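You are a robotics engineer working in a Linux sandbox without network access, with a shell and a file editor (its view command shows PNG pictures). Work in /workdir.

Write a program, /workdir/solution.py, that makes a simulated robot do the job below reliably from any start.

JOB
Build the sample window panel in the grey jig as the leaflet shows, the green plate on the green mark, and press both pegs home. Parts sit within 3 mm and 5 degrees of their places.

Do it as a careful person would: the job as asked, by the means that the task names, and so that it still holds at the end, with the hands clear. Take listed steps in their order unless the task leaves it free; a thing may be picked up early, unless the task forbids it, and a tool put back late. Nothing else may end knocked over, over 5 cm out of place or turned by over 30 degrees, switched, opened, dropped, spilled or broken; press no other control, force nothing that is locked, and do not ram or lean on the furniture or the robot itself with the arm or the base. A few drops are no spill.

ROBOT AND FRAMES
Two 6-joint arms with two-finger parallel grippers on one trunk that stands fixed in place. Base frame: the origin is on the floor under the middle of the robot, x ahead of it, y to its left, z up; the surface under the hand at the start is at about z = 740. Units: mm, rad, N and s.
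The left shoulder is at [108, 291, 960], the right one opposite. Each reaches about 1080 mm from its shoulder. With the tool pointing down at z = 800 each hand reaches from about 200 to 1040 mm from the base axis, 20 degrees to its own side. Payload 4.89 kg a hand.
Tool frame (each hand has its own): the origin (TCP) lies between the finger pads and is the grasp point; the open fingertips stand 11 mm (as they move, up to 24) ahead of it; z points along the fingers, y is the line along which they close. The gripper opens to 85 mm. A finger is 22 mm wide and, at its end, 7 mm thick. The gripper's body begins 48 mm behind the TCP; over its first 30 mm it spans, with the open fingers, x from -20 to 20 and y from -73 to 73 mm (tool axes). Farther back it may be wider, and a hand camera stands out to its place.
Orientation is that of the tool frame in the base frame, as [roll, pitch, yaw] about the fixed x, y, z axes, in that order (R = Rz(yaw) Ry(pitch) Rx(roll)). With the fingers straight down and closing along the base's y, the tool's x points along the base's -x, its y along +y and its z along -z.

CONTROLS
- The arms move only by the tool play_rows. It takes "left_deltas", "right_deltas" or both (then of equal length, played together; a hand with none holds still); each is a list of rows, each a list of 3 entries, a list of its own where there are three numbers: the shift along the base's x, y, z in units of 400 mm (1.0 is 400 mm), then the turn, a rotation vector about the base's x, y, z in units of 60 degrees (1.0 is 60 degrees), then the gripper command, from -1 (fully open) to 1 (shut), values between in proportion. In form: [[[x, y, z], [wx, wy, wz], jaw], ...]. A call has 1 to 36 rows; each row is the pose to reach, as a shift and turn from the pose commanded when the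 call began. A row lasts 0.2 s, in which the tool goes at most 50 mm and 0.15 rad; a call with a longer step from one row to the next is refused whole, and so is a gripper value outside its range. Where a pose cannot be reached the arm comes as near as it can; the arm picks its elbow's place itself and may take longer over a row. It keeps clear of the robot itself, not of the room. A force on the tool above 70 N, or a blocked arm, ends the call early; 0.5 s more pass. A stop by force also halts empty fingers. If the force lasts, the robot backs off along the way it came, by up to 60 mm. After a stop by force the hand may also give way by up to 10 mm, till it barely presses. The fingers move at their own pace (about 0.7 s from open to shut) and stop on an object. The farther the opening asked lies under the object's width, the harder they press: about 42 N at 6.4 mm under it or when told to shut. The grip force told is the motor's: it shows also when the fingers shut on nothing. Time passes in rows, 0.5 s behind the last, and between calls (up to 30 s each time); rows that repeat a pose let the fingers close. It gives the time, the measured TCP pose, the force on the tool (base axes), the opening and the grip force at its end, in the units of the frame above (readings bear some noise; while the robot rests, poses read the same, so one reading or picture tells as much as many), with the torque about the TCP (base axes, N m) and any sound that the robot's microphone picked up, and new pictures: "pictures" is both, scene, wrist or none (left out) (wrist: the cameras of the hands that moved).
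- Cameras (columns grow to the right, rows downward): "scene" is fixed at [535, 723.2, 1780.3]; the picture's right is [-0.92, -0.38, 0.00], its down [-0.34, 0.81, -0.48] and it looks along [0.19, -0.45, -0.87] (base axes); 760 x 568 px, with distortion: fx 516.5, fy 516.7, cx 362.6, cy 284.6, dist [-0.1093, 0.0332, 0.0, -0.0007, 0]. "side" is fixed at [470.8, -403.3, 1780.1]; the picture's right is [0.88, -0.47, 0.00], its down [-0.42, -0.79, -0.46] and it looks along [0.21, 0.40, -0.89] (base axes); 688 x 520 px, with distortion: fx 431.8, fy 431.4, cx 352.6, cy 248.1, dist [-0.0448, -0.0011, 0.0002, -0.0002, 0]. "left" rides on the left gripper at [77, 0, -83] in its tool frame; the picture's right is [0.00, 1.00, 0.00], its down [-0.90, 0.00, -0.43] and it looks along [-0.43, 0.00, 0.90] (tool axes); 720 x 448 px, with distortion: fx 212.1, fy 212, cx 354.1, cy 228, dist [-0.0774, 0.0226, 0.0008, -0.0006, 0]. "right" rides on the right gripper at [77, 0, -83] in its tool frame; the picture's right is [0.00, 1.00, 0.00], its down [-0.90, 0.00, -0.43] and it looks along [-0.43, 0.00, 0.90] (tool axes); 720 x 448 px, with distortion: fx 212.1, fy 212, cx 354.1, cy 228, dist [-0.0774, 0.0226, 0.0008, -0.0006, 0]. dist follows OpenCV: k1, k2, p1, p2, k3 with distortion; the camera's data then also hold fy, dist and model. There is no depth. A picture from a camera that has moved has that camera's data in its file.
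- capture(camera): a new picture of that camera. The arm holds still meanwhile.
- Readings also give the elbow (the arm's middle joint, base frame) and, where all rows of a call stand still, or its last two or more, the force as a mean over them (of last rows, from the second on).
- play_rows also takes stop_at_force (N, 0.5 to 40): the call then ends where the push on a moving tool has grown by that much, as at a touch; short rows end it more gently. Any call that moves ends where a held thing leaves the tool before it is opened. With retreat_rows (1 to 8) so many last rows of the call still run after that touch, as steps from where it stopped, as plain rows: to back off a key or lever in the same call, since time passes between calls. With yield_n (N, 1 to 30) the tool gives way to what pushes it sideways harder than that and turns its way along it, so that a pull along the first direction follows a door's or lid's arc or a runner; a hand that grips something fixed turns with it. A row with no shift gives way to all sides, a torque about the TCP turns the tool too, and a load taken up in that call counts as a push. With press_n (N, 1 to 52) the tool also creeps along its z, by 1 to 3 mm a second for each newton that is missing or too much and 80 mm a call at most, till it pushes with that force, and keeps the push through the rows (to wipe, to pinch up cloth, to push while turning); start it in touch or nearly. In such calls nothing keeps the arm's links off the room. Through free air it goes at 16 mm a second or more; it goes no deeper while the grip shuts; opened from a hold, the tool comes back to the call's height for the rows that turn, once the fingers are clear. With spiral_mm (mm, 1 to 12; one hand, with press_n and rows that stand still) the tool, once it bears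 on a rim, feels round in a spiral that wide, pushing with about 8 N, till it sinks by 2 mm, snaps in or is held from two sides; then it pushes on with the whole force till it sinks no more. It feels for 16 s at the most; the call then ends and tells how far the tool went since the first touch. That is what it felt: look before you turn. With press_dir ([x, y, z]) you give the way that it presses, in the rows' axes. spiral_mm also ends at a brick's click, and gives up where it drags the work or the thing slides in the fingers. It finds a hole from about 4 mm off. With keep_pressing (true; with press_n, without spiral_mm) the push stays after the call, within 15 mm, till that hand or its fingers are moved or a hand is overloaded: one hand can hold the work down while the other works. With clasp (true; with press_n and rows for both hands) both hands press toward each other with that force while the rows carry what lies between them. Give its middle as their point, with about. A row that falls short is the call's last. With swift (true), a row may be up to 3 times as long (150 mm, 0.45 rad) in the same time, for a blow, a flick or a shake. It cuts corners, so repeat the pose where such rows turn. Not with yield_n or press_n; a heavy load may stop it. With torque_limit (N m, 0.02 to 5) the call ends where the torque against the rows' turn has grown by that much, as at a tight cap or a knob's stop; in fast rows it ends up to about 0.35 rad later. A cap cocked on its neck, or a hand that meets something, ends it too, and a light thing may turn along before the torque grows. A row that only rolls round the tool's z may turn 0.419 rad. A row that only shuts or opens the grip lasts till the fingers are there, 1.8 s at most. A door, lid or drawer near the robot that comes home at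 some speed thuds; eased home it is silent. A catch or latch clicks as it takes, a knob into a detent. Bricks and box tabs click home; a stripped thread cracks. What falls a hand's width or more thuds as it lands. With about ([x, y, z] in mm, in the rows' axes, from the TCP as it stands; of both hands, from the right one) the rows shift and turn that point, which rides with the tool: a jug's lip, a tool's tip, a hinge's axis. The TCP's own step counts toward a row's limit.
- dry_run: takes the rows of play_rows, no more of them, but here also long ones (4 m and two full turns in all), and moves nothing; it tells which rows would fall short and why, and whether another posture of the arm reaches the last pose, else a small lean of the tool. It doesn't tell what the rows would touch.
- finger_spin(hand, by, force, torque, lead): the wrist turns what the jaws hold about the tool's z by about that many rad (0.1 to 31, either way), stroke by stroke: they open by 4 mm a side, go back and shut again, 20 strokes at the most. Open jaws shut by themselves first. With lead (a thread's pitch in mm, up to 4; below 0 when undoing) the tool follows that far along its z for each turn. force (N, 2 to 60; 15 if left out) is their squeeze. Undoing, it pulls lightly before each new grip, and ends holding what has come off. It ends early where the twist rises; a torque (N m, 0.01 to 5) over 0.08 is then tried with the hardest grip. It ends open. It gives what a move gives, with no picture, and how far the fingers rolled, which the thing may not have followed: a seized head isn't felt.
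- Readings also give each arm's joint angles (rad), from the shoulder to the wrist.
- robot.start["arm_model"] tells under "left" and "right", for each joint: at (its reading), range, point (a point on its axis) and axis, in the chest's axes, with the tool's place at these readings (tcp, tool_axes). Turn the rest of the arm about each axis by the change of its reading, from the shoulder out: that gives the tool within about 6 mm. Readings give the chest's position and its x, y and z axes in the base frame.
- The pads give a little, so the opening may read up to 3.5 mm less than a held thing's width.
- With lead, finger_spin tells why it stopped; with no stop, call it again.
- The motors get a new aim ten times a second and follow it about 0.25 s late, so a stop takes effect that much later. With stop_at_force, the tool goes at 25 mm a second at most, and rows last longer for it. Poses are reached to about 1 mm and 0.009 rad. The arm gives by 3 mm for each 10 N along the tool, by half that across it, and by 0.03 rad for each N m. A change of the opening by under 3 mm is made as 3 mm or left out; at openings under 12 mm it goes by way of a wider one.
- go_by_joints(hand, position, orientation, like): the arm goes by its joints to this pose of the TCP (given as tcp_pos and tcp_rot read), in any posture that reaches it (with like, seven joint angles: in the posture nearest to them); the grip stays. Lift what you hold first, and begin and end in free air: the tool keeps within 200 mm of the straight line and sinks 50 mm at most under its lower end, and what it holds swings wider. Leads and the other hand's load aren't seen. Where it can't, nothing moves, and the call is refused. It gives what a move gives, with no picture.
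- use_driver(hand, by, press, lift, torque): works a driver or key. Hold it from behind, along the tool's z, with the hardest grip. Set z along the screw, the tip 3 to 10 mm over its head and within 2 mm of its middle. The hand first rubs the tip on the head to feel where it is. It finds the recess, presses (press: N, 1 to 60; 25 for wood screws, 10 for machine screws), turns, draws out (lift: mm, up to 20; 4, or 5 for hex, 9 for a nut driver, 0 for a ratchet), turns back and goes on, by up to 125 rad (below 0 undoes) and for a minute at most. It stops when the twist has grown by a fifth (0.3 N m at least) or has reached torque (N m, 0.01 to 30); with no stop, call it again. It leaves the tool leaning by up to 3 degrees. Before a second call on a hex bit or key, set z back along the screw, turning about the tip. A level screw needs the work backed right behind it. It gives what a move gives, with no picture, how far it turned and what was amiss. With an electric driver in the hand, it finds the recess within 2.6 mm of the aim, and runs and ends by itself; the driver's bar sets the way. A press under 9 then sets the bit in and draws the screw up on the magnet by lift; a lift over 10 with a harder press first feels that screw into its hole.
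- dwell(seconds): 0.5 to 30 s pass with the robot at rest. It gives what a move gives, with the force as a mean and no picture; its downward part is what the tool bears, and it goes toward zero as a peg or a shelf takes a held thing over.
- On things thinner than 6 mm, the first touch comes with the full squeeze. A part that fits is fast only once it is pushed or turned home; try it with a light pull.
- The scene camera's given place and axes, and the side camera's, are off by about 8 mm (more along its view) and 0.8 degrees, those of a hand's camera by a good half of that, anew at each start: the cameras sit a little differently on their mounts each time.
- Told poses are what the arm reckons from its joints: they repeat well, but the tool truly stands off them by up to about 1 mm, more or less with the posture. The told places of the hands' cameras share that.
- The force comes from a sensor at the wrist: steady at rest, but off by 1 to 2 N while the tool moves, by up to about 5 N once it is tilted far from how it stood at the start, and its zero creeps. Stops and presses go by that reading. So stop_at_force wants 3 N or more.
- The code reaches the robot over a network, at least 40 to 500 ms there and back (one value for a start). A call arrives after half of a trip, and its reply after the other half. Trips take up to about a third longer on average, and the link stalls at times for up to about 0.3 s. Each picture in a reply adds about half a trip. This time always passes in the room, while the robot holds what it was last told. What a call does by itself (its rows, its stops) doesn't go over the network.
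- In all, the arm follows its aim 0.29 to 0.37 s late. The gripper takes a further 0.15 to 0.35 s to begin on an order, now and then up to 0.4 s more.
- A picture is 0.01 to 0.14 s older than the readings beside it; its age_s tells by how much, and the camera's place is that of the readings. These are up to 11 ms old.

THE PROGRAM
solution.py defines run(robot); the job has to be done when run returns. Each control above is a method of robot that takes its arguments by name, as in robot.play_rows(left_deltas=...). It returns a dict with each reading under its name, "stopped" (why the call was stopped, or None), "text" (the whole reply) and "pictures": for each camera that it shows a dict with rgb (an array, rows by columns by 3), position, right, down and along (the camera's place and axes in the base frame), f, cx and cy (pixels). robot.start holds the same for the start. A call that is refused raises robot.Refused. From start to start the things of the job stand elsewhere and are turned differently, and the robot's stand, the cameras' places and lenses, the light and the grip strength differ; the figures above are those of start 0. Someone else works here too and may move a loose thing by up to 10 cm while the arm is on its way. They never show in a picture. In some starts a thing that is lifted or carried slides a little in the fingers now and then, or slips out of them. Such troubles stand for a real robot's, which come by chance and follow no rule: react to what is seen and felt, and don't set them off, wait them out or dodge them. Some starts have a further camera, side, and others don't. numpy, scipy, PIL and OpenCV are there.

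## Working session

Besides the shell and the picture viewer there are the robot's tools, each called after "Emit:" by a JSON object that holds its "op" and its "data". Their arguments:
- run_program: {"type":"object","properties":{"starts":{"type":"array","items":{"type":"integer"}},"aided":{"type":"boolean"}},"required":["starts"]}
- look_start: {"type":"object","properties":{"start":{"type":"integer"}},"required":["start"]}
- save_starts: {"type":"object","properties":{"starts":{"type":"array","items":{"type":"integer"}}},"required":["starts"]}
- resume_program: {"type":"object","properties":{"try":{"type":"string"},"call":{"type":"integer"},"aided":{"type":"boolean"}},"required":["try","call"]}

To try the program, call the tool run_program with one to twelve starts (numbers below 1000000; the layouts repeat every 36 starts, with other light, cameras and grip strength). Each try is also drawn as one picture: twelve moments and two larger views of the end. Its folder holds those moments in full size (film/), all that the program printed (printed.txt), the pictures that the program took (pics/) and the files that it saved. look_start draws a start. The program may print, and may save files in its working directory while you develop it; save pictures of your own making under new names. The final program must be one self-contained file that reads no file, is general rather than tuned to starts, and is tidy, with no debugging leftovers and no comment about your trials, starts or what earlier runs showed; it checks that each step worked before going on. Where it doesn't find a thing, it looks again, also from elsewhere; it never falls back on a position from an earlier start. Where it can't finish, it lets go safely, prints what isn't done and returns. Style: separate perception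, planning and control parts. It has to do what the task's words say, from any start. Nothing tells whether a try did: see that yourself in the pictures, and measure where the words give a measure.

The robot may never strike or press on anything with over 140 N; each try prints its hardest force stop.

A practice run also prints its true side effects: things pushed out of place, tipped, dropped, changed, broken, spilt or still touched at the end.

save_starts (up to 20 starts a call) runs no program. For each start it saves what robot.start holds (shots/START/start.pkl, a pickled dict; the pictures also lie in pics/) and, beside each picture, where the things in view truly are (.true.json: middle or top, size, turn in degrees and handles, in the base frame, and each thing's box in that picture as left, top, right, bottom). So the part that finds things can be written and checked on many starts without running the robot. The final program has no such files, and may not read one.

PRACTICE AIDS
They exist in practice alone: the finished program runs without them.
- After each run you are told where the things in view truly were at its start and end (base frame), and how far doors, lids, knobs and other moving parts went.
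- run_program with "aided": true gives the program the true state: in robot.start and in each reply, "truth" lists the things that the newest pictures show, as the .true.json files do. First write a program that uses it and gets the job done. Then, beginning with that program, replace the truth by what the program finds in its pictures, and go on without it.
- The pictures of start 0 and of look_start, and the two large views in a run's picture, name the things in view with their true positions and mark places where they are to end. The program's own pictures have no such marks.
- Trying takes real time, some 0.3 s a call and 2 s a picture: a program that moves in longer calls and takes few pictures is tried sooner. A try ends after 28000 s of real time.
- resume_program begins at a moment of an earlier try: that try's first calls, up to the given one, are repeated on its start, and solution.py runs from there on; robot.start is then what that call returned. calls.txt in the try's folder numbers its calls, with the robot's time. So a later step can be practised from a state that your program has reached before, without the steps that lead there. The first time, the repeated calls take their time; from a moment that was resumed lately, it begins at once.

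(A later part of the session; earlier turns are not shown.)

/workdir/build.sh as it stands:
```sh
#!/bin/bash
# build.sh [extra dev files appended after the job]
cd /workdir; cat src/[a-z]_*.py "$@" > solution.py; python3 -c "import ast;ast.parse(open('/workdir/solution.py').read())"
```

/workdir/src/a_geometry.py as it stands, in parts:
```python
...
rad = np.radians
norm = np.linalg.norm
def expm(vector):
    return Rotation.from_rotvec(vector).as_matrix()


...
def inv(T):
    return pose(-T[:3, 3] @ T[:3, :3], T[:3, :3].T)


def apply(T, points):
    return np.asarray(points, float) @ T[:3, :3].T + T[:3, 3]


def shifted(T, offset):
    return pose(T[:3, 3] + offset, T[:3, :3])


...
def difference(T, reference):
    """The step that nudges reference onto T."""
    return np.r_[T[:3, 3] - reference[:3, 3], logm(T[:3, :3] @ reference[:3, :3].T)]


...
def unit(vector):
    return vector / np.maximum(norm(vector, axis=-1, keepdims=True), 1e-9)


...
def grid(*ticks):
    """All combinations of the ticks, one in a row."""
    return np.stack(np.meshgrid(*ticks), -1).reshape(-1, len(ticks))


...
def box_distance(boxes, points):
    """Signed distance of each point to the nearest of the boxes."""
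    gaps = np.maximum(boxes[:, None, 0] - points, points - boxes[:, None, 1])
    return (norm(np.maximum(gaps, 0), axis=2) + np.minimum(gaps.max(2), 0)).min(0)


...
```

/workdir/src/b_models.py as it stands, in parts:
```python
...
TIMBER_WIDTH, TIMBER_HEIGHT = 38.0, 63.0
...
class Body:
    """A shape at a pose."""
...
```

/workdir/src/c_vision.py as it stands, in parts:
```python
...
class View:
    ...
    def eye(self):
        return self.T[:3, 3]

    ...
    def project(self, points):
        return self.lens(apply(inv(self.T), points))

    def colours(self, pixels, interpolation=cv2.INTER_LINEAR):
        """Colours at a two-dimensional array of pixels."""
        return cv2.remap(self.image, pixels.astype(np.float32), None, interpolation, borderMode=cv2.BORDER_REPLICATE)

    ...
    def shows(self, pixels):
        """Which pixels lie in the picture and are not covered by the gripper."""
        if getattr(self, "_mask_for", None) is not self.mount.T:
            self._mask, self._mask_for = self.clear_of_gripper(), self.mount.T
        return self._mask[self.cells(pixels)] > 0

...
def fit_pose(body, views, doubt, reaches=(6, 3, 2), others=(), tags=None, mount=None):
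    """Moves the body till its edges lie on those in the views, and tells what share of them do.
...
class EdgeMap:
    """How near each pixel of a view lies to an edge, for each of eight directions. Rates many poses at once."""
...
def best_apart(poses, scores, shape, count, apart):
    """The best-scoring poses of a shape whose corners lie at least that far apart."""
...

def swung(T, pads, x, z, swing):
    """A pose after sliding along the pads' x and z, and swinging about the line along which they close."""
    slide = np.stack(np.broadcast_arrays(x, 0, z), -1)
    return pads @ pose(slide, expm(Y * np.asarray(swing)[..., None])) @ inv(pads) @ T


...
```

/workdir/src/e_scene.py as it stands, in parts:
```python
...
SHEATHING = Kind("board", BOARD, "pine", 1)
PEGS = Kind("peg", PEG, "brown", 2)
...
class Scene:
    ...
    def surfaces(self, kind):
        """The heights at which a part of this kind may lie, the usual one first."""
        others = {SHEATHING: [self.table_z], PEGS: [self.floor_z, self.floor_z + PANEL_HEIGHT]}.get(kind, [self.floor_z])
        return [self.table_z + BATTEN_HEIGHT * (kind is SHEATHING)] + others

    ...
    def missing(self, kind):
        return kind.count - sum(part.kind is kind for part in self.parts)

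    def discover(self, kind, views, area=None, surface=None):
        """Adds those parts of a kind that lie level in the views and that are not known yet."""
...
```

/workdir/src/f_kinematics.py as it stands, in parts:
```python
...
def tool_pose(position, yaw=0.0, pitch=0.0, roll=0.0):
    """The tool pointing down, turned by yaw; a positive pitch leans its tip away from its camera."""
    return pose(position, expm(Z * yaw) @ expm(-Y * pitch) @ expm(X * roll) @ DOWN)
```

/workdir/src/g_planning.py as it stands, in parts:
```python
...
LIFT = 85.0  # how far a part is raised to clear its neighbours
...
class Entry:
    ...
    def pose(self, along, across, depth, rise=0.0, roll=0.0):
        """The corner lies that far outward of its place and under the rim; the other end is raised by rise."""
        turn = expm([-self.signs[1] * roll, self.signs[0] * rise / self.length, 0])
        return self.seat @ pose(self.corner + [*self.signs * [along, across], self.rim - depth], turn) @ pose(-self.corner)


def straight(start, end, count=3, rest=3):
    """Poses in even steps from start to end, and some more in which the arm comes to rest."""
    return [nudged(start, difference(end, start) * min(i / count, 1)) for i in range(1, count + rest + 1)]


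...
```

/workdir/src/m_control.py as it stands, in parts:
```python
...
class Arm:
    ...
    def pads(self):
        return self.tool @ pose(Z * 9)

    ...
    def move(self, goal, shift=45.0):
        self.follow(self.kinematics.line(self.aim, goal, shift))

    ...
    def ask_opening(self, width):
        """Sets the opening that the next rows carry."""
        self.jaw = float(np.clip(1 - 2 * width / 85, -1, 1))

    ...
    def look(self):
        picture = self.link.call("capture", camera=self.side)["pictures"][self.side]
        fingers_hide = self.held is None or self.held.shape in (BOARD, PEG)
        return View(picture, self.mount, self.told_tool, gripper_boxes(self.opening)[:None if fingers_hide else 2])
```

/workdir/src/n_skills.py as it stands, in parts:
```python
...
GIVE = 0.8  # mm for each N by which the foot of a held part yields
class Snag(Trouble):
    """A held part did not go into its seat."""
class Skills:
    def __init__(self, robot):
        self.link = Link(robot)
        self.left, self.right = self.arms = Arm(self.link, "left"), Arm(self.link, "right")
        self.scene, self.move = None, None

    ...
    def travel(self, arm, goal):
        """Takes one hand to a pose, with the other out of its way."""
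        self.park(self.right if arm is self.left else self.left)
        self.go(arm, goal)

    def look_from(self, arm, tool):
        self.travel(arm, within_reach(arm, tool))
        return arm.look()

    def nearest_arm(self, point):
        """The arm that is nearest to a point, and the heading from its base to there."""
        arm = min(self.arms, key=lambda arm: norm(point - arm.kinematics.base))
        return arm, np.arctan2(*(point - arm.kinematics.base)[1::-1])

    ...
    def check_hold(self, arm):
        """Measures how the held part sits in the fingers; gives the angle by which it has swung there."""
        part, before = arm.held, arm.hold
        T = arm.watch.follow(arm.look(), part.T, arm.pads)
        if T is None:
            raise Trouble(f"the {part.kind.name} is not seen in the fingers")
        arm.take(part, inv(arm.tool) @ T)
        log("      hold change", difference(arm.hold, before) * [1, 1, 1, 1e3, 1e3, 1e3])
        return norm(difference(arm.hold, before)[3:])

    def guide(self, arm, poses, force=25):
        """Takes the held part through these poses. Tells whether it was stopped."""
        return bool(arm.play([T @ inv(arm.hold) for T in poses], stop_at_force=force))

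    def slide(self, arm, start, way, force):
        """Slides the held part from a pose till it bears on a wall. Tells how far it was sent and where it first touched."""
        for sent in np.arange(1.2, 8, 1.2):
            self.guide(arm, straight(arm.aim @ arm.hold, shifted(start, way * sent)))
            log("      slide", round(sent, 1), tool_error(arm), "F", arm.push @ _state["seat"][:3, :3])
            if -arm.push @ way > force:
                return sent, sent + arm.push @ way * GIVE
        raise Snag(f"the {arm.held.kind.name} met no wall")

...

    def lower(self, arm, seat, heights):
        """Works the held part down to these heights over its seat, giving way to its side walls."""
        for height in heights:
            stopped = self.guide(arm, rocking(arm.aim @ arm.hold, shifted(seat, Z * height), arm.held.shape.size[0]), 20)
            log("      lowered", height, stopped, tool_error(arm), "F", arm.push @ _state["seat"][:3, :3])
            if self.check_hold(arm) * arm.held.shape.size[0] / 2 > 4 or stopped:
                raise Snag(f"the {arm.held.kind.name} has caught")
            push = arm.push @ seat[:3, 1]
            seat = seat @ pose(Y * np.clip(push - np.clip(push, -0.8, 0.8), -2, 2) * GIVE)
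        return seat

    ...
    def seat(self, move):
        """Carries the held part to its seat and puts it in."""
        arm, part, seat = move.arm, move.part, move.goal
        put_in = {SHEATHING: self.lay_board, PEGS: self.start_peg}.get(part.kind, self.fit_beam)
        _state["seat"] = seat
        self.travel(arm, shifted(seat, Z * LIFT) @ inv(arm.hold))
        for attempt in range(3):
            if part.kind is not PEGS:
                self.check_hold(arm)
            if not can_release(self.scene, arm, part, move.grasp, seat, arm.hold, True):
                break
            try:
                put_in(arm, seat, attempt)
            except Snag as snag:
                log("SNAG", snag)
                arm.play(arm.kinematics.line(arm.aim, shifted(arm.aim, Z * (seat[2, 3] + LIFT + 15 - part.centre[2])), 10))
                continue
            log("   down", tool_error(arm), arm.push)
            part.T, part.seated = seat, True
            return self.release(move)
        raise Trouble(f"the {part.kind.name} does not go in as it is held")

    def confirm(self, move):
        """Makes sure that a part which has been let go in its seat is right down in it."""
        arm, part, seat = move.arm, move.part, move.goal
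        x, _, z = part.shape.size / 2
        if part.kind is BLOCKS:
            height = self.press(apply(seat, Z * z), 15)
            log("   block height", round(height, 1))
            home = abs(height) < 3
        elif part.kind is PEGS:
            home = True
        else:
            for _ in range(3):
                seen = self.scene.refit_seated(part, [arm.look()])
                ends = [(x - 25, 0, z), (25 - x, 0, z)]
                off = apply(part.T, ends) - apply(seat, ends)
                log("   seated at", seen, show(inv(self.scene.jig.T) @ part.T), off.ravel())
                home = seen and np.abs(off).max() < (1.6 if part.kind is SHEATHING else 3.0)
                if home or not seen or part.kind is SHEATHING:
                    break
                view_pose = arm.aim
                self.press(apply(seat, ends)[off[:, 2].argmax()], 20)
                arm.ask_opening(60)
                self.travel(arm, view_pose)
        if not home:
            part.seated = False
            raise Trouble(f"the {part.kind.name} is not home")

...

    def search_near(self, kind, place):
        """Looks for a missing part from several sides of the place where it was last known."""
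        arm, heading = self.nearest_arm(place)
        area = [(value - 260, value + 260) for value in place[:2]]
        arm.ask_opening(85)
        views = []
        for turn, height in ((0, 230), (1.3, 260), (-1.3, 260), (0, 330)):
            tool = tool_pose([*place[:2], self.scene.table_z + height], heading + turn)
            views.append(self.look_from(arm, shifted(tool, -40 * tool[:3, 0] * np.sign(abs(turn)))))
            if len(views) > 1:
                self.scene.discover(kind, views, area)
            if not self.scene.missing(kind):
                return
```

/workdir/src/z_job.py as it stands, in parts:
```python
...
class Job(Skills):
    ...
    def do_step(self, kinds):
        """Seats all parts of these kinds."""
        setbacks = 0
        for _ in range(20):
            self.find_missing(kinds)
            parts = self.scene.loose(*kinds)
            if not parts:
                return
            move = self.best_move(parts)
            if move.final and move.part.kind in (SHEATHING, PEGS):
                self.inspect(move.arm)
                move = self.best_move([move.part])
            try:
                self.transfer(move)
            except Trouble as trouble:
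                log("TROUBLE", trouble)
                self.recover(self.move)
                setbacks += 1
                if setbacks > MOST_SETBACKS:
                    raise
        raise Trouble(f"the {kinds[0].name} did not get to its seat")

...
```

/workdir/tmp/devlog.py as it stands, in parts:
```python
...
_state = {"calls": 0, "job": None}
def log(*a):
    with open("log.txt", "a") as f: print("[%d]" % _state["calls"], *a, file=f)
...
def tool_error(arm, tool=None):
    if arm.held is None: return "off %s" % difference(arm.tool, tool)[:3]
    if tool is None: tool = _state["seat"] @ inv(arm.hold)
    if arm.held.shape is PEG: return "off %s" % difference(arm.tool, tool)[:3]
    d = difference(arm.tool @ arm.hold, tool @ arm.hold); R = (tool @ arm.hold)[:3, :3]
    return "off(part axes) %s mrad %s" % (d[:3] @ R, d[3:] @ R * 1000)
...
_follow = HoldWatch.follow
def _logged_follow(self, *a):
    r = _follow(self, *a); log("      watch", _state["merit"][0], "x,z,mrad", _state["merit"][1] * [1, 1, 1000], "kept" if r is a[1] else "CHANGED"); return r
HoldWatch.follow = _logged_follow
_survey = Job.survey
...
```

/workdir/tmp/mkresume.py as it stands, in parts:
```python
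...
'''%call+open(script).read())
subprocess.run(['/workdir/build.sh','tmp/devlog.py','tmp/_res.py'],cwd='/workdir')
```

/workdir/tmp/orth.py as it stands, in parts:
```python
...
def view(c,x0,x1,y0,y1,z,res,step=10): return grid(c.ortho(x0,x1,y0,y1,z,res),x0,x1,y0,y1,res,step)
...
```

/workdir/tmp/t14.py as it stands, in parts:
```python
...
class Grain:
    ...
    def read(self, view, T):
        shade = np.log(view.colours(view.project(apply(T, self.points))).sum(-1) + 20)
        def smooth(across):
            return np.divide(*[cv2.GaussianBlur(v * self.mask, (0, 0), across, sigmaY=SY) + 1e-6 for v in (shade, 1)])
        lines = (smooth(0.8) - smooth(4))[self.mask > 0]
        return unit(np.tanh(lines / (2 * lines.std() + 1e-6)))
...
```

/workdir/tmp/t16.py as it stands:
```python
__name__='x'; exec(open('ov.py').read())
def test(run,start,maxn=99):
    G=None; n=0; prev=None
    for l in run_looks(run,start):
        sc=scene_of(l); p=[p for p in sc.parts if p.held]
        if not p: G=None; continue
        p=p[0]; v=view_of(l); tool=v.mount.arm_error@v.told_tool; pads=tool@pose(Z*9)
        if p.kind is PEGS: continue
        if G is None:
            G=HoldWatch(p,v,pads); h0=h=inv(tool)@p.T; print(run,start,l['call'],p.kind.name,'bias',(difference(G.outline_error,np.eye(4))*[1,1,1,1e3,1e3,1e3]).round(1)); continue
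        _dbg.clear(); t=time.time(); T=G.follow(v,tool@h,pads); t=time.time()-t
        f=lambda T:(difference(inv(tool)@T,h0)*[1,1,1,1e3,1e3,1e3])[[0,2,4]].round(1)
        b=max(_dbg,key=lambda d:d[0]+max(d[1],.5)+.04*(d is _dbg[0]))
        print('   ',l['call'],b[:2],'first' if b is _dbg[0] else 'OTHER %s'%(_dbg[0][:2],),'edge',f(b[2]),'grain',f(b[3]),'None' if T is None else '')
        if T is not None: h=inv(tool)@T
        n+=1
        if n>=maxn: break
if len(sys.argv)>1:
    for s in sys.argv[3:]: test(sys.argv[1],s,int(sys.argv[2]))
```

```bash
cd /workdir; python3 - <<'E'
p='src/c_vision.py'; s=open(p).read()
i=s.index('def swung(')
s=s[:i]+'''def slipped(T, pads, step):
    """A pose after a slip between the pads: a shift and a turn in their frame. Takes a stack of slips too."""
    return pads @ pose(step[..., :3], expm(step[..., 3:])) @ inv(pads) @ T


def slip_between(T, reference, pads):
    return difference(inv(pads) @ T @ inv(reference) @ pads, np.eye(4))


class HoldWatch:
    """The top face of a part as it was when gripped. Its outline and its grain show how it moves between the pads."""

    SIDEWAYS = np.array([0, 1, 0, 0, 0, 1])  # those parts of a slip which the pictures tell better than the grasp does
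    GRAIN_STEPS = np.diag([0, 0.2, 0.5, 0, 0.008, 0])[[1, 2, 4]]

    def __init__(self, part, view, pads):
        self.shape = part.shape
        seen = self.by_outline(view, part.T)[1]
        T = slipped(part.T, pads, slip_between(seen, part.T, pads) * self.SIDEWAYS)
        self.outline_error = inv(seen) @ T
        middle = apply(inv(T), pads[:3, 3])
        xs, ys = middle[0] + np.arange(-110, 110, 1.0), middle[1] + np.arange(-17, 17, 0.4)
        self.points = np.stack(np.broadcast_arrays(xs[:, None], ys, part.shape.size[2] / 2), -1)
        on_face = box_distance(part.shape.boxes, self.points.reshape(-1, 3) - Z * 3) < -2.5
        mask = on_face.reshape(len(xs), -1) & view.shows(view.project(apply(T, self.points)))
        self.mask = cv2.erode(mask.astype(np.float32), np.ones((3, 3)))
        self.pattern = self.grain(view, T)
        self.slopes = np.stack([(self.grain(view, slipped(T, pads, step)) - self.grain(view, slipped(T, pads, -step))) / 2
                                for step in self.GRAIN_STEPS], 1)

    def grain(self, view, T):
        """The lengthwise lines on the face if the part is at T. Shadows are broader, and so are left out."""
        shade = np.log(view.colours(view.project(apply(T, self.points))).sum(-1) + 20)

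        def smooth(across):
            return np.divide(*[cv2.GaussianBlur(v * self.mask, (0, 0), across, sigmaY=3) + 1e-6 for v in (shade, 1)])

        lines = (smooth(0.8) - smooth(4))[self.mask > 0]
        return unit(np.tanh(lines / (2 * lines.std() + 1e-6)))

    def by_grain(self, view, T, pads):
        """How like the first grain the view is at the best pose near T, and that pose."""
        for _ in range(12):
            T = slipped(T, pads, np.linalg.lstsq(self.slopes, self.pattern - self.grain(view, T))[0] @ self.GRAIN_STEPS)
        return self.grain(view, T) @ self.pattern, T

    def by_outline(self, view, T):
        """The share of the outline that the view shows at the best pose near T, and that pose."""
        trial = Body(self.shape, T)
        return fit_pose(trial, [view], [3, 2, 2, 0.003, 0.03, 0.01], (8, 5, 3, 2, 2), tags=("top", "hole")), trial.T

    def follow(self, view, T, pads):
        """The pose of the part that was last known at T, or None. A slip too small to be sure of counts as none."""
        poses = slipped(T, pads, grid(np.arange(-21, 22, 1.5), [0], np.arange(-12, 17, 4), [0], np.arange(-0.64, 0.65, 0.04), [0]))
        support = EdgeMap(view, 5).support(self.shape.samples[np.isin(self.shape.tags, ("top", "hole"))], poses)
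        scores = np.nansum(support, 1) / (np.isfinite(support).sum(1) + 10)
        trials = []
        for guess in [T @ inv(self.outline_error)] + best_apart(poses, scores, self.shape, 5, 4):
            share, outlined = self.by_outline(view, guess)
            likeness, grained = self.by_grain(view, outlined @ self.outline_error, pads)
            merit = share + max(likeness, 0.5) + 0.08 * (not trials)
            trials.append((merit, grained if likeness > 0.9 else outlined @ self.outline_error))
            _dbg.append((round(share, 2), round(float(likeness), 2), outlined @ self.outline_error, grained))
        merit, best = max(trials, key=lambda trial: trial[0])
        slip = slip_between(best, T, pads) * [1, 1, 1, 0, 1, 1]
        _state["merit"] = [round(float(t[0]), 2) for t in trials], slip
        if merit < 1.1:
            return None
        return slipped(T, pads, slip * self.SIDEWAYS if (np.abs(slip[[0, 2, 4]]) < [1.3, 1.3, 0.013]).all() else slip)
_dbg = []
'''
open(p,'w').write(s)
p='tmp/t16.py'; s=open(p).read()
s=s.replace("[[0,2,4]]","[[0,1,2,4]]")
s=s.replace("print(run,start,l['call'],p.kind.name,'bias',(difference(G.outline_error,np.eye(4))*[1,1,1,1e3,1e3,1e3]).round(1))","print(run,start,l['call'],p.kind.name)")
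open(p,'w').write(s)
E
cd tmp; python3 t16.py 019 40 4 2>&1 | sed 's/  */ /g' | cut -c1-130
```

```text
019 4 42 sole plate
 45 (0.88, 0.94) first edge [-0. 2. 0.2 5.9] grain [-0.3 1.9 -0.2 -9.1] 
 57 (0.9, 0.92) first edge [0. 1.9 0.3 5.2] grain [ -0.5 1.9 -0.4 -24.9] 
019 4 68 head plate
 71 (0.96, 0.94) first edge [-0.3 1.9 0.5 4.6] grain [-0.3 1.9 -0.1 1.8] 
 83 (0.89, 0.94) first edge [ -0.9 2.1 0.8 -10.7] grain [ -0.9 1.9 0.1 -13.4] 
019 4 94 stud
 97 (0.71, 0.95) first edge [-0.1 0.4 -4.6 1.7] grain [ 0.4 1.8 0.6 31.2] 
 116 (0.84, 0.98) first edge [ 1.3 1.7 0. 90.9] grain [ 1.5 1.8 0.6 107.4] 
 118 (0.85, 0.97) first edge [ 1.5 1.7 0.6 102.7] grain [ 1.6 1.8 0.4 105.1] 
 139 (0.86, 0.97) first edge [ 1.5 1.6 0.7 98.9] grain [ 1.6 1.8 0.7 107.3] 
 141 (0.85, 0.97) first edge [ 1.1 1.7 -0.1 91.4] grain [ 1.5 1.8 1. 109.9] 
 158 (0.81, 0.97) first edge [ 1.5 1.6 1.1 107.1] grain [ 1.6 1.8 0.6 111.6] 
 161 (0.91, 0.97) first edge [ 1.3 1.7 0.6 100.3] grain [ 1.4 1.8 0.7 109.8] 
 165 (0.9, 0.97) first edge [ 1. 1.8 0.2 91.3] grain [ 1.3 1.8 1.1 108.7] 
019 4 176 stud
 179 (0.71, 0.85) first edge [ 0.1 1.2 -1.1 20.6] grain [-0.2 1.7 -0.5 -0.6] 
 193 (0.88, 0.84) first edge [0.3 1.7 0.3 1.4] grain [ 0.3 1.7 -0.2 4.5] 
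 196 (0.9, 0.84) first edge [0.3 1.6 0.4 3. ] grain [ 0.3 1.8 -0.1 1.7] 
 200 (0.92, 0.85) first edge [0.2 1.6 0.3 3.2] grain [-0. 1.7 -0.6 -6.7] 
019 4 212 trimmer
 215 (0.98, 0.92) first edge [0.3 1.1 0.1 2.4] grain [0.3 1. 0.3 1.8] 
 228 (0.92, 0.91) first edge [0.3 1.1 0. 1.8] grain [ 0.2 1. 0.4 -3.8] 
 231 (0.91, 0.92) first edge [0.4 1.1 0.2 6.1] grain [0.4 1. 0.3 1.9] 
 235 (0.98, 0.92) first edge [0.2 1.1 0.2 1.2] grain [ 0.1 0.9 0.4 -1.5] 
019 4 247 trimmer
 250 (0.89, 0.96) first edge [ -0.3 0.8 -0.1 -12.6] grain [-0. 0.6 0.6 2. ] 
 262 (0.89, 0.96) first edge [-0.1 0.7 0.2 -9.7] grain [ 0.3 0.6 0.7 12.6] 
 265 (0.83, 0.96) first edge [-0.2 0.8 0.5 -7.9] grain [-0. 0.6 0.2 0.5] 
 269 (0.9, 0.96) first edge [ -0.5 0.8 0.2 -15.1] grain [-0.2 0.6 0.7 5.2] 
019 4 281 insulation block
 284 (1.0, 0.86) first edge [ 0.1 -0.2 -0.2 2.3] grain [ 0. -0.1 0.2 1.2] 
 299 (1.0, 0.85) first edge [ 0.2 -0.2 -0.5 2.1] grain [ 0.1 -0.1 0. -3.3] 
 302 (1.0, 0.83) first edge [ 0.1 -0.2 -0.6 -0.8] grain [-0. -0.1 -0. -3.5] 
 305 (0.92, 0.86) OTHER (0.79, 0.86) edge [ -2.1 0.6 1.2 -51.8] grain [-0.4 -0.1 0.3 -3.3] 
019 4 319 insulation block
 322 (1.0, 0.85) first edge [ 0.5 1.2 -0.4 0.4] grain [ 0.7 1.3 -0.8 7.8] 
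 336 (1.0, 0.84) first edge [ 0.6 1.3 -0.7 -0.1] grain [ 0.7 1.3 -0.7 2.9] 
 339 (0.94, 0.84) first edge [-0.1 1. 1.3 -9.8] grain [ 0.4 1.3 -0.3 6.6] 
 341 (0.97, 0.84) first edge [ -0.3 1.1 1.5 -12.8] grain [ 0.3 1.3 -0.4 5.9] 
019 4 360 board
 363 (0.71, 0.95) first edge [0.1 0.1 3.5 2.9] grain [0.2 0.5 0.8 9.7] 
```

```bash
cd /workdir; python3 - <<'E'
p='src/c_vision.py'; s=open(p).read()
i=s.index('        trials = []\n        for guess in [T @ inv(self.outline_error)]')
s=s[:i]+'''        trials = []
        for guess in [T @ inv(self.outline_error)] + best_apart(poses, scores, self.shape, 5, 4):
            share, outlined = self.by_outline(view, guess)
            outlined = outlined @ self.outline_error
            likeness, grained = self.by_grain(view, outlined, pads)
            merit = share + max(likeness, 0.5) + 0.15 * (not trials)
            trials.append((merit, outlined, grained if likeness > 0.75 else outlined))
        merit, *witnesses = max(trials, key=lambda trial: trial[0])
        by_outline, by_grain = (slip_between(seen, T, pads) * [1, 1, 1, 0, 1, 1] for seen in witnesses)
        _state["merit"] = [round(float(t[0]), 2) for t in trials], by_outline, by_grain
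        if merit < 1.15:
            return None
        agreed = np.median([by_outline, by_grain, np.zeros(6)], axis=0)
        sure = (np.abs(agreed[[0, 2, 4]]) > [1.5, 1.3, 0.011]).any()
        return slipped(T, pads, (by_outline + 2 * by_grain) / 3 * (1 if sure else self.SIDEWAYS))

'''
s=s.replace("A slip too small to be sure of counts as none.","A slip counts only if outline and grain both show it.")
open(p,'w').write(s)

p='tmp/devlog.py'; s=open(p).read()
i=s.index('    r = _follow(self, *a)'); j=s.index('HoldWatch.follow = ')
s=s[:i]+'''    r = _follow(self, *a); f = lambda v: (v * [1, 1, 1, 1e3, 1e3, 1e3])[[0, 1, 2, 4]]; m = _state["merit"]
    log("      watch", m[0][0], max(m[0]), f(m[1]), f(m[2]), "NONE" if r is None else "CHANGED" if abs(slip_between(r, a[1], a[2])[4]) > 1e-5 else ""); return r
'''+s[j:]
open(p,'w').write(s)

p='src/n_skills.py'; s=open(p).read()
s=s.replace('''        log("      hold change", difference(arm.hold, before) * [1, 1, 1, 1e3, 1e3, 1e3])
        return norm(difference(arm.hold, before)[3:])''','''        return abs(difference(arm.hold, before)[4])''')
i=s.index('    def slide('); j=s.index('    def lower(')
s=s[:i]+'''    def slide(self, arm, start, way):
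        """Slides the held part from a pose till it bears on a wall. Tells how far it was sent and where it first touched.

        A wall that belongs to a loose part gives way, so a light push counts too if it lasts.
        """
        touches = []
        for sent in np.arange(1.2, 9, 1.2):
            self.guide(arm, straight(arm.aim @ arm.hold, shifted(start, way * sent)))
            log("      slide", round(sent, 1), tool_error(arm), "F", arm.push @ _state["seat"][:3, :3])
            push = -arm.push @ way
            touches = touches + [sent - push * GIVE] if push > 0.9 else []
            if push > 1.8 or len(touches) > 1:
                return sent, min(touches)
        raise Snag(f"the {arm.held.kind.name} met no wall")

    def enter(self, arm, entry, depth):
        """Starts the held part into its seat corner first, the way one does it by hand. Gives the seat as it was felt.

        The corner dips in well clear of the walls and is slid against the end wall. The other end follows and
        feels for its own wall; then both are slid against the side walls, and the part is righted.
        """
        lengthwise, sideways = entry.outward
        rise, roll, inside, aside = depth + 5, rad(14), -3.5, -4.0
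        arm.move(entry.pose(inside, aside, -8, rise, roll) @ inv(arm.hold), 20)
        arm.follow([arm.aim] * 2)
        self.guide(arm, straight(arm.aim @ arm.hold, entry.pose(inside, aside, depth, rise, roll), 5, 1))
        sent, first = np.array(self.slide(arm, entry.pose(-1.5, aside, depth, rise, roll), lengthwise)) - 1.5
        self.guide(arm, straight(arm.aim @ arm.hold, entry.pose(sent, aside, depth, 0, roll), 4, 1))
        _, play = self.slide(arm, entry.pose(first, aside, depth, 0, roll), -lengthwise)
        along = first - play / 2
        across = self.slide(arm, entry.pose(along, -2.5, depth, 0, roll), sideways)[1] - 2.5 + depth * np.tan(roll)
        self.guide(arm, straight(arm.aim @ arm.hold, entry.pose(along, across + 0.8, depth), 6, 2))
        log("      righted", round(first, 1), round(play, 1), round(across, 1), tool_error(arm), "F", arm.push @ _state["seat"][:3, :3])
        felt = shifted(entry.seat, lengthwise * along + sideways * (across - 0.6))
        self.guide(arm, straight(arm.aim @ arm.hold, shifted(felt, Z * (entry.rim - depth)), 1, 2))
        return felt

'''+s[j:]
s=s.replace('''        self.travel(arm, shifted(seat, Z * LIFT) @ inv(arm.hold))
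        for attempt in range(3):
            if part.kind is not PEGS:
                self.check_hold(arm)
''','''        self.travel(arm, shifted(seat, Z * LIFT) @ inv(arm.hold))
        for attempt in range(3):
            if part.kind is not PEGS:
                self.check_hold(arm)
            else:
                arm.look()
''')
s=s.replace('''                home = seen and np.abs(off).max() < (1.6 if part.kind is SHEATHING else 3.0)
                if home or not seen or part.kind is SHEATHING:
                    break
''','''                home = seen and np.abs(off).max() < 3.0
                if seen and part.kind is SHEATHING:
                    self.board_layings += 1
                    part.seated = home and norm(off[:, :2], axis=1).max() < 0.9 + 0.4 * self.board_layings
                    return
                if home or not seen:
                    break
''').replace("self.scene, self.move = None, None","self.scene, self.move, self.board_layings = None, None, 0")
i=s.index('    def search_near(')
s=s[:i]+'''    def search_near(self, kind, place):
        """Looks for a missing part from several sides of the place where it was last known."""
        arm, heading = self.nearest_arm(place)
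        area = [(value - 260, value + 260) for value in place[:2]]
        arm.ask_opening(85)
        views = []
        for turn, radius, height, pitch in [(0, 0, 320, 0)] + [(turn, 130, 215, 12) for turn in (-150, -80, 0, 80, 150)]:
            tool = tool_pose([*place[:2], self.scene.table_z + height], heading + rad(turn), rad(pitch))
            views.append(self.look_from(arm, shifted(tool, radius * unit(tool[:3, 0] * [1, 1, 0]))))
            if len(views) > 2:
                self.scene.discover(kind, views, area)
            if not self.scene.missing(kind):
                return
'''
open(p,'w').write(s)
p='src/e_scene.py'; s=open(p).read()
s=s.replace("{SHEATHING: [self.table_z], PEGS:","{SHEATHING: [self.table_z, self.floor_z + TIMBER_HEIGHT], PEGS:")
open(p,'w').write(s)
p='src/z_job.py'; s=open(p).read()
s=s.replace("if move.final and move.part.kind in (SHEATHING, PEGS):","if move.final and move.part.kind is (PEGS if self.board_layings else SHEATHING):")
open(p,'w').write(s)
E
cat > tmp/sum.sh <<'E'
#!/bin/bash
# sum.sh RUN START... : short summary of logs
r=$1; shift
for s in "$@"; do echo "== $s"; grep -E "\] move|TROUBLE|SNAG|STOP|CHANGED|NONE|Error|peg height|spiral|board True \[0|fallen" /workdir/runs/${r}_start$s/log.txt | grep -vE "refit board|move .* [LR] c0.0" | sed 's/off(part axes)//; s/  */ /g; s/time_s.*//' | cut -c1-125; done
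E
chmod +x tmp/sum.sh; ./build.sh tmp/devlog.py
```

```text
(no output)
```

Emit:
{"op": "run_program", "data": {"starts": [3,12,21,33,5]}}

```text
start 3: the program ran to its end; ended at 659 s after 261 calls; force stops 0; side effects: none; picture: runs/020_start3/film.png
truly, at the start (base frame, mm): sole plate middle [677.0, 347.0, 771.0], turned 179.0 degrees; head plate middle [624.0, 424.0, 771.0], turned 172.0 degrees; wall stud middle [637.0, 217.0, 771.0], turned 178.0 degrees; window trimmer middle [872.0, 70.0, 771.0], turned -92.0 degrees; insulation block middle [483.0, -505.0, 770.0], turned -23.0 degrees; wall stud middle [767.0, 288.0, 771.0], turned -180.0 degrees; window trimmer middle [874.0, -132.0, 771.0], turned -95.0 degrees; insulation block middle [802.0, -557.0, 770.0], turned -26.0 degrees; sheathing board middle [725.0, -370.0, 776.0], turned 0.0 degrees; oak peg middle [840.0, 493.0, 749.0], turned 53.0 degrees; oak peg middle [874.0, 219.0, 749.0], turned -152.0 degrees
truly, at the end (base frame, mm): sole plate middle [681.0, 121.0, 789.0], turned -180.0 degrees; head plate middle [681.0, -201.0, 789.0], turned 0.0 degrees; wall stud middle [762.0, -40.0, 789.0], turned 90.0 degrees; window trimmer middle [680.0, 35.0, 789.0], turned -180.0 degrees; insulation block middle [513.0, -530.0, 763.0], turned -175.0 degrees; wall stud middle [599.0, -40.0, 789.0], turned -90.0 degrees; window trimmer middle [681.0, -115.0, 789.0], turned -180.0 degrees; insulation block middle [802.0, -557.0, 770.0], turned -26.0 degrees; sheathing board middle [725.0, -370.0, 776.0], turned 0.0 degrees; oak peg middle [840.0, 493.0, 749.0], turned 53.0 degrees; oak peg middle [873.0, 220.0, 749.0], turned 158.0 degrees
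Not done: the right arm has no free way

start 12: the program ran to its end; ended at 248 s after 105 calls; force stops 0; side effects: none; picture: runs/020_start12/film.png
truly, at the start (base frame, mm): sole plate middle [679.0, 450.0, 771.0], turned -180.0 degrees; head plate middle [703.0, 517.0, 771.0], turned -180.0 degrees; wall stud middle [670.0, 311.0, 771.0], turned 177.0 degrees; window trimmer middle [868.0, 247.0, 771.0], turned -87.0 degrees; insulation block middle [607.0, -490.0, 770.0], turned -99.0 degrees; wall stud middle [701.0, 381.0, 771.0], turned -2.0 degrees; window trimmer middle [887.0, 4.0, 771.0], turned 69.0 degrees; insulation block middle [756.0, -515.0, 770.0], turned 69.0 degrees; sheathing board middle [725.0, -270.0, 776.0], turned 0.0 degrees; oak peg middle [976.0, 466.0, 749.0], turned 80.0 degrees; oak peg middle [813.0, 596.0, 749.0], turned -139.0 degrees
truly, at the end (base frame, mm): sole plate middle [680.0, 220.0, 789.0], turned 180.0 degrees; head plate middle [682.0, -39.0, 798.0], turned 17.0 degrees; wall stud middle [670.0, 311.0, 771.0], turned 177.0 degrees; window trimmer middle [868.0, 247.0, 771.0], turned -87.0 degrees; insulation block middle [607.0, -490.0, 770.0], turned -99.0 degrees; wall stud middle [701.0, 381.0, 771.0], turned -2.0 degrees; window trimmer middle [887.0, 4.0, 771.0], turned 69.0 degrees; insulation block middle [756.0, -515.0, 770.0], turned 69.0 degrees; sheathing board middle [725.0, -270.0, 776.0], turned 0.0 degrees; oak peg middle [976.0, 466.0, 749.0], turned 80.0 degrees; oak peg middle [815.0, 594.0, 749.0], turned -88.0 degrees
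Not done: a head plate was not found

start 21: the program ran to its end; ended at 1054 s after 472 calls; force stops 0; side effects: none; picture: runs/020_start21/film.png
truly, at the start (base frame, mm): sole plate middle [724.0, 408.0, 771.0], turned -179.0 degrees; head plate middle [672.0, 494.0, 771.0], turned 170.0 degrees; wall stud middle [756.0, 258.0, 771.0], turned -5.0 degrees; window trimmer middle [957.0, 295.0, 771.0], turned -84.0 degrees; insulation block middle [685.0, -533.0, 770.0], turned -55.0 degrees; wall stud middle [765.0, 336.0, 771.0], turned 1.0 degrees; window trimmer middle [942.0, -15.0, 771.0], turned -92.0 degrees; insulation block middle [845.0, -472.0, 770.0], turned -84.0 degrees; sheathing board middle [775.0, -320.0, 776.0], turned 0.0 degrees; oak peg middle [962.0, 156.0, 749.0], turned 129.0 degrees; oak peg middle [938.0, 555.0, 749.0], turned 98.0 degrees
truly, at the end (base frame, mm): sole plate middle [731.0, 171.0, 789.0], turned 180.0 degrees; head plate middle [731.0, -151.0, 789.0], turned 0.0 degrees; wall stud middle [811.0, 9.0, 789.0], turned 90.0 degrees; window trimmer middle [730.0, 84.0, 789.0], turned -180.0 degrees; insulation block middle [729.0, -108.0, 788.0], turned -90.0 degrees; wall stud middle [649.0, 9.0, 789.0], turned -90.0 degrees; window trimmer middle [730.0, -65.0, 789.0], turned -180.0 degrees; insulation block middle [730.0, 127.0, 788.0], turned -90.0 degrees; sheathing board middle [731.0, 9.0, 825.0], turned 90.0 degrees; oak peg middle [731.0, -151.0, 823.0], turned 101.0 degrees; oak peg middle [731.0, 171.0, 833.0], turned 145.0 degrees

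start 33: the program ran to its end; ended at 210 s after 79 calls; force stops 0; side effects: none; picture: runs/020_start33/film.png
truly, at the start (base frame, mm): sole plate middle [764.0, 343.0, 771.0], turned 179.0 degrees; head plate middle [806.0, 411.0, 771.0], turned 180.0 degrees; wall stud middle [794.0, 206.0, 771.0], turned -1.0 degrees; window trimmer middle [974.0, 64.0, 771.0], turned -101.0 degrees; insulation block middle [640.0, -583.0, 770.0], turned 29.0 degrees; wall stud middle [768.0, 280.0, 771.0], turned -2.0 degrees; window trimmer middle [962.0, -170.0, 771.0], turned -85.0 degrees; insulation block middle [804.0, -555.0, 770.0], turned -100.0 degrees; sheathing board middle [825.0, -370.0, 776.0], turned 0.0 degrees; oak peg middle [849.0, 497.0, 749.0], turned 85.0 degrees; oak peg middle [959.0, 284.0, 749.0], turned 105.0 degrees
truly, at the end (base frame, mm): sole plate middle [764.0, 370.0, 771.0], turned -179.0 degrees; head plate middle [806.0, 411.0, 771.0], turned 180.0 degrees; wall stud middle [794.0, 206.0, 771.0], turned -1.0 degrees; window trimmer middle [974.0, 64.0, 771.0], turned -101.0 degrees; insulation block middle [640.0, -583.0, 770.0], turned 29.0 degrees; wall stud middle [768.0, 280.0, 771.0], turned -2.0 degrees; window trimmer middle [962.0, -170.0, 771.0], turned -85.0 degrees; insulation block middle [804.0, -555.0, 770.0], turned -100.0 degrees; sheathing board middle [825.0, -370.0, 776.0], turned 0.0 degrees; oak peg middle [849.0, 497.0, 749.0], turned 85.0 degrees; oak peg middle [959.0, 284.0, 749.0], turned 105.0 degrees
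Not done: the fingers did not close on the sole plate

start 5: the program ran to its end; ended at 840 s after 360 calls; force stops 0; side effects: none; picture: runs/020_start5/film.png
truly, at the start (base frame, mm): sole plate middle [991.0, 533.0, 771.0], turned -135.0 degrees; head plate middle [509.0, 639.0, 771.0], turned -176.0 degrees; wall stud middle [690.0, 350.0, 771.0], turned 0.0 degrees; window trimmer middle [890.0, 174.0, 771.0], turned 96.0 degrees; insulation block middle [510.0, -395.0, 770.0], turned 52.0 degrees; wall stud middle [602.0, 427.0, 771.0], turned 5.0 degrees; window trimmer middle [876.0, -26.0, 771.0], turned -105.0 degrees; insulation block middle [804.0, -415.0, 770.0], turned 38.0 degrees; sheathing board middle [725.0, -220.0, 776.0], turned 0.0 degrees; oak peg middle [758.0, 655.0, 749.0], turned 118.0 degrees; oak peg middle [746.0, 506.0, 749.0], turned 46.0 degrees
truly, at the end (base frame, mm): sole plate middle [680.0, 271.0, 789.0], turned -180.0 degrees; head plate middle [680.0, -51.0, 789.0], turned 0.0 degrees; wall stud middle [761.0, 110.0, 789.0], turned 90.0 degrees; window trimmer middle [680.0, 184.0, 789.0], turned 0.0 degrees; insulation block middle [679.0, 228.0, 788.0], turned -91.0 degrees; wall stud middle [598.0, 109.0, 789.0], turned -90.0 degrees; window trimmer middle [680.0, 35.0, 789.0], turned -180.0 degrees; sheathing board middle [679.0, 111.0, 825.0], turned 89.0 degrees; oak peg middle [758.0, 655.0, 749.0], turned 118.0 degrees; oak peg middle [746.0, 506.0, 749.0], turned 46.0 degrees
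Not done: a board was not found
```

```bash
cd /workdir; tmp/sum.sh 020 3 12 21 33 5; tail -22 runs/020_start21/log.txt | sed 's/  */ /g' | cut -c1-110; head -24 runs/020_start33/log.txt | tail -22 | cut -c1-120
```

```text
== 3
[144] watch 2.01 2.01 [ 1.1 -0.2 3.2 -8.2] [ 1. 0.1 3.1 -21.9] CHANGED
[164] watch 1.95 1.95 [-0.2 -0.4 0.8 15.6] [-0.2 -0.2 0.9 13.9] CHANGED
[219] watch 1.87 1.87 [ 2.4 0.7 -0. 2.9] [ 2.4 0.6 -1. -10.4] CHANGED
[254] STOP stopped in row 5 (right hand): the held thing left the tool; the commanded pose is now the measured one
[254] TROUBLE the insulation block has slipped out of the fingers
== 12
[74] STOP stopped in row 23 (left hand): the held thing left the tool; the commanded pose is now the measured one
[74] TROUBLE the head plate has slipped out of the fingers
== 21
[121] watch 1.92 1.92 [ 1.2 0.1 3.6 -10.8] [ 1.3 0.2 4. 14.2] CHANGED
[142] watch 1.78 1.78 [-1.3 1.4 -1.4 23.7] [-1.3 2. 1. 28.4] CHANGED
[152] SNAG the stud met no wall
[154] watch 1.87 1.87 [ 0.5 -0.8 0.2 -24.3] [ 0.5 -0.4 1.4 -26.3] CHANGED
[182] move trimmer L c1.3 (s18 p0 r0 d28) [956.23, 295.34, 771.61, 0.0, 0.0, 96.17]
[219] move trimmer R* c6.5 (s0 p20 r8 d28) [941.83, -13.88, 771.61, 0.0, 0.0, 87.46]
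[241] watch 1.9 1.9 [ -0.4 -1. -0.1 -11. ] [ -0.4 -1.1 -1. -15.6] CHANGED
[255] watch 2.01 2.01 [-1.6 -0.1 0.8 1.4] [-1.6 -0.3 0.1 -7.1] CHANGED
[300] watch 1.76 1.76 [ 2.3 0.2 -0.8 -3. ] [ 2.3 0.1 -2.7 4.4] CHANGED
[340] watch 1.87 1.87 [ 2.5 -0.1 0.9 -11. ] [ 2.5 -0.4 -2.5 9.5] CHANGED
[361] watch 2.08 2.08 [ 1.7 0.2 1.6 -2.2] [1.7 0.5 0.2 2. ] CHANGED
[366] refit_seated board True [0.99] [ 0.3 -0.8 0.2] [ 0.8 -4.6 2.9]
[382] refit_seated board True [0.99] [ 0.2 -0.4 -0.3] [-0.7 -4.7 -3.2]
[393] move peg L* c0.0 (s-13 p10 r0 d20) [936.5, 555.94, 749.01, 0.0, 10.0, 144.54]
[406] refit_seated board True [0.99] [ 1.2 -0.6 0.2] [-0.6 6. 2.8]
[406] inspected board True [0.66, 1.73, 67.37, -0.07, 0.07, 90.08]
[420] spiral off [ 3.1 3.3 13.5] [-2.2 -4.8 9.7] 
[426] move peg L* c7.1 (s2 p13 r10 d15) [961.36, 155.81, 749.01, 0.0, 10.0, 89.92]
[443] refit_seated board True [0.94] [ 1.9 -0.8 0. ] [-0.4 -5.4 6.5]
[456] STOP stopped in row 3 (right hand): it sank and bears again, or is held from two sides; the commanded pose is now the m
[456] spiral off [-1.5 -2.8 8.6] [-0.3 0.3 0.7] 
[464] peg height 0.1
[471] peg height 10.8
== 33
[43] STOP stopped in row 5 (left hand): the held thing left the tool; the commanded pose is now the measured one
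[43] TROUBLE the sole plate has slipped out of the fingers
[52] move sole plate L* c13.9 (s36 p-0 r22 d16) [765.18, 370.46, 771.2, 0.0, 0.0, -179.18]
[57] TROUBLE the fingers did not close on the sole plate
[66] move sole plate L* c13.9 (s36 p-0 r22 d16) [765.33, 370.4, 771.2, 0.0, 0.0, -178.88]
[72] TROUBLE the fingers did not close on the sole plate
== 5
[67] move sole plate L c2.6 (s18 p-8 r0 d28) [990.58, 534.13, 771.1, 0.0, 0.0, -135.33]
[75] watch 1.96 1.96 [ 0.5 0.9 4.1 47.9] [ 0.5 1. 4.2 33.3] CHANGED
[192] watch 1.97 1.97 [ 1.6 0.5 0.3 -5.6] [1.6 0.4 0.1 2.6] CHANGED
[203] move trimmer R c1.3 (s-18 p0 r0 d28) [875.96, -24.74, 771.1, 0.0, 0.0, 74.56]
[211] watch 1.98 1.98 [-2. -1.3 -0.4 8.1] [-2. -1.4 -0.2 -0.1] CHANGED
[232] watch 1.99 1.99 [ 1.8 -0.1 -0. 0.5] [ 1.8 -0.2 -0.5 1.5] CHANGED
[276] move insulation block R c1.3 (s-18 p0 r0 d11) [507.94, -392.42, 770.1, 0.0, 0.0, 142.07]
[285] watch 1.86 1.86 [-2.8 -1.9 -0.4 9.6] [-2.8 -2.1 0. -7.8] CHANGED
[328] watch 1.96 1.96 [ 2.5 -0.2 -0.2 8.1] [ 2.5 -0.5 0.2 6.4] CHANGED
[330] TROUBLE the board has slipped out of the fingers
[420] down off [ 3.1 3.3 13.5] [-2.2 -4.8 9.7]
[426] refit peg True [0.74, 0.37] [-1.2 -0.2 -0.2] [ 8.8 0. -50. ]
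[426] move peg L* c7.1 (s2 p13 r10 d15) [961.36, 155.81, 749.01, 0.0, 10.0, 89.92]
[430] refit peg True [0.81, 0.43] [ 2.1 -0.6 0.4] [-9. 0. 51.]
[433] gripped 42.4 29.0 [ 0.7 0.2 -0.2]
[438] set down off [ 0.7 -0.2 -0.2] [0. 0.1 0.2]
[443] refit_seated board True [0.94] [ 1.9 -0.8 0. ] [-0.4 -5.4 6.5]
[443] inspected board True [1.45, 3.66, 67.41, -0.09, -0.24, 90.45]
[445] refit peg True [0.81, 0.31] [5. 3.5 0.9] [-8.5 0. 48. ]
[445] move peg R c0.0 (s-7 p52 r0 d11) [491.44, 136.5, 749.01, 0.0, 10.0, 92.72]
[447] refit peg True [0.81, 0.19] [0.7 0.2 0.1] [-2.5 0. 14.1]
[449] gripped 20.8 30.0 [-0.4 -0.6 0. ]
[455] peg True off [-0.1 0. 18. ] [0. 0.4 0.5]
[456] STOP stopped in row 3 (right hand): it sank and bears again, or is held from two sides; the commanded po
[456] spiral off [-1.5 -2.8 8.6] [-0.3 0.3 0.7] time_s: 1013.8 | left_tcp_pos: [419.6, 540.0, 1049.2] | left_t
[456] down off [-1.5 -2.8 8.6] [-0.3 0.3 0.7]
[462] pressed off [0.2 0.5 0.1] [-12.9 -2.1 44.4] 0, 1290.1] | right joints allow a turn about the tool's z of
[463] pressed off [0.2 0.5 0.1] [-12.6 -2. 44.1] 320.9, -360.0, 1290.1] | right joints allow a turn about the 
[464] peg height 0.1
[469] pressed off [ 0.2 -0.1 11.3] [-9.2 2.8 45.5] -35.9, -332.0, 1365.1] | left joints allow a turn about the
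[470] pressed off [-0.1 0. 10.8] [-8.9 3.5 45.5] -35.9, -332.0, 1365.1] | left joints allow a turn about the t
[471] peg height 10.8
[34] right error [2.81, -0.98, -1.19, 0.0, -0.0, 0.04] mounts [1.31, -0.57, -4.29, -0.21, 0.22, -0.12] [-0.1, 0.22, -2.6
[34] jig [780.93, -40.75, 757.7, 0.0, 0.0, 0.01] [('boar', [826.0, -371.0], 0), ('stud', [795.0, 206.0], -1), ('stud', [
[37]     refit sole plate True [0.99, 0.73] [-0.1 -0.3  0. ] [ 0.   0.  -0.5]
[37] move sole plate L c0.0 (s0 p0 r0 d28) [765.04, 343.0, 771.2, 0.0, 0.0, 178.93]
[39]     refit sole plate True [0.99, 0.69] [-0.2 -0.3  0. ] [0.  0.  0.5]
[41]    gripped 37.4 34.8 [0.  0.2 0.3]
[43] STOP stopped in row 5 (left hand): the held thing left the tool; the commanded pose is now the measured one
[43] TROUBLE the sole plate has slipped out of the fingers
[52]     refit sole plate True [0.94, 0.74] [ 0.4 -0.   0. ] [ 0.  0. -1.]
[52] move sole plate L* c13.9 (s36 p-0 r22 d16) [765.18, 370.46, 771.2, 0.0, 0.0, -179.18]
[54]     refit sole plate True [0.91, 0.71] [ 0.  -0.7  0. ] [0.  0.  2.6]
[56]    gripped 42.0 34.1 [-0.3  0.1  4.5]
[57] TROUBLE the fingers did not close on the sole plate
[66]     refit sole plate True [1.0, 0.72] [ 0.  -0.5  0. ] [0. 0. 1.]
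[66] move sole plate L* c13.9 (s36 p-0 r22 d16) [765.33, 370.4, 771.2, 0.0, 0.0, -178.88]
[69]     refit sole plate True [0.94, 0.71] [-0.1 -0.3  0. ] [0.  0.  0.6]
[71]    gripped 42.0 34.4 [0.8 0.7 3.5]
[72] TROUBLE the fingers did not close on the sole plate
```

```bash
cd /workdir; tail -12 runs/020_start5/log.txt | sed 's/  */ /g' | cut -c1-130; sed -n '328,333p' runs/020_start5/calls.txt | cut -c1-200; awk -F'[][]' '$2>=405 && $2<=421' runs/020_start21/log.txt | sed 's/  */ /g' | cut -c1-420; cd tmp; python3 ov.py 020 21 406 414 443 452 -r; ls ../runs/020_start21/film
```

```text
[318] refit_seated head plate True [0.91] [-0.9 -1.7 -1.3] [ 1.4 17.9 -6.8]
[318] inspected head plate True [-0.76, -162.8, 29.37, 0.08, 0.43, -0.43]
[318] refit_seated trimmer True [0.98] [ 0.1 -1.6 0. ] [0.1 1.3 6.5]
[318] inspected trimmer True [0.49, -75.55, 30.03, 0.0, -0.21, 0.28]
[318] refit_seated trimmer True [0.97] [-0.9 -0.4 0.1] [ 0. -4.1 2.8]
[318] inspected trimmer True [0.65, 75.41, 30.99, -0.0, -0.17, 0.05]
[320] refit board True [0.99] [-0. 0.3 0. ] [ 0. 0. -0.9]
[320] move board R c0.0 (s0 p0 r0 d8) [724.69, -219.34, 776.1, 0.0, 0.0, -0.02]
[322] refit board True [0.96] [-0.5 0.1 0. ] [0. 0. 0.7]
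[324] gripped 38.1 31.8 [-2. 0.1 2.2]
[328] watch 1.96 1.96 [ 2.5 -0.2 -0.2 8.1] [ 2.5 -0.5 0.2 6.4] CHANGED
[330] TROUBLE the board has slipped out of the fingers
328 769.4 s capture
329 772.4 s play_rows
330 774.8 s play_rows
331 776.8 s play_rows
332 781.4 s play_rows
333 784.9 s play_rows
[406] refit_seated board True [0.99] [ 1.2 -0.6 0.2] [-0.6 6. 2.8]
[406] inspected board True [0.66, 1.73, 67.37, -0.07, 0.07, 90.08]
[408] refit peg True [0.86, 0.13] [0.6 0.2 0.1] [ 3.5 0. -20. ]
[408] move peg L c0.0 (s-7 p52 r0 d11) [494.45, 131.94, 749.01, 0.0, 10.0, 118.76]
[410] refit peg True [0.64, 0.2] [ 0.1 -2.1 0. ] [ 24.8 -0. -140.5]
[413] gripped 20.8 29.8 [-0.1 -0.1 -0.6]
[419] peg True off [-0.2 -0.4 26.3] [ 0.3 -0.5 -0.3]
[420] spiral off [ 3.1 3.3 13.5] [-2.2 -4.8 9.7] time_s: 932.9 | left_tcp_pos: [721.1, 184.4, 861.1] | left_tcp_rot: [3.134, -0.681, -0.541] | left_contact_force: [-3.6, -5.9, 11.1] | left_mean force: [-1.6, -3.28, 8.51] | left_wrist_torque: [0.09, -0.08, 0.22] | left_grip_width: 20.8 | left_gripper_force: 30.2 | left_joint angles: [0.04, 0.583, 0.0, 1.957, 3.156, 1.257, 2.738] | left_elbow: [294.1, 404.0, 1315.1] | 
[420] down off [ 3.1 3.3 13.5] [-2.2 -4.8 9.7]
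00_0s.png
01_29s.png
02_99s.png
03_126s.png
04_191s.png
05_245s.png
06_345s.png
07_439s.png
08_606s.png
09_747s.png
10_985s.png
11_1054s.png
```

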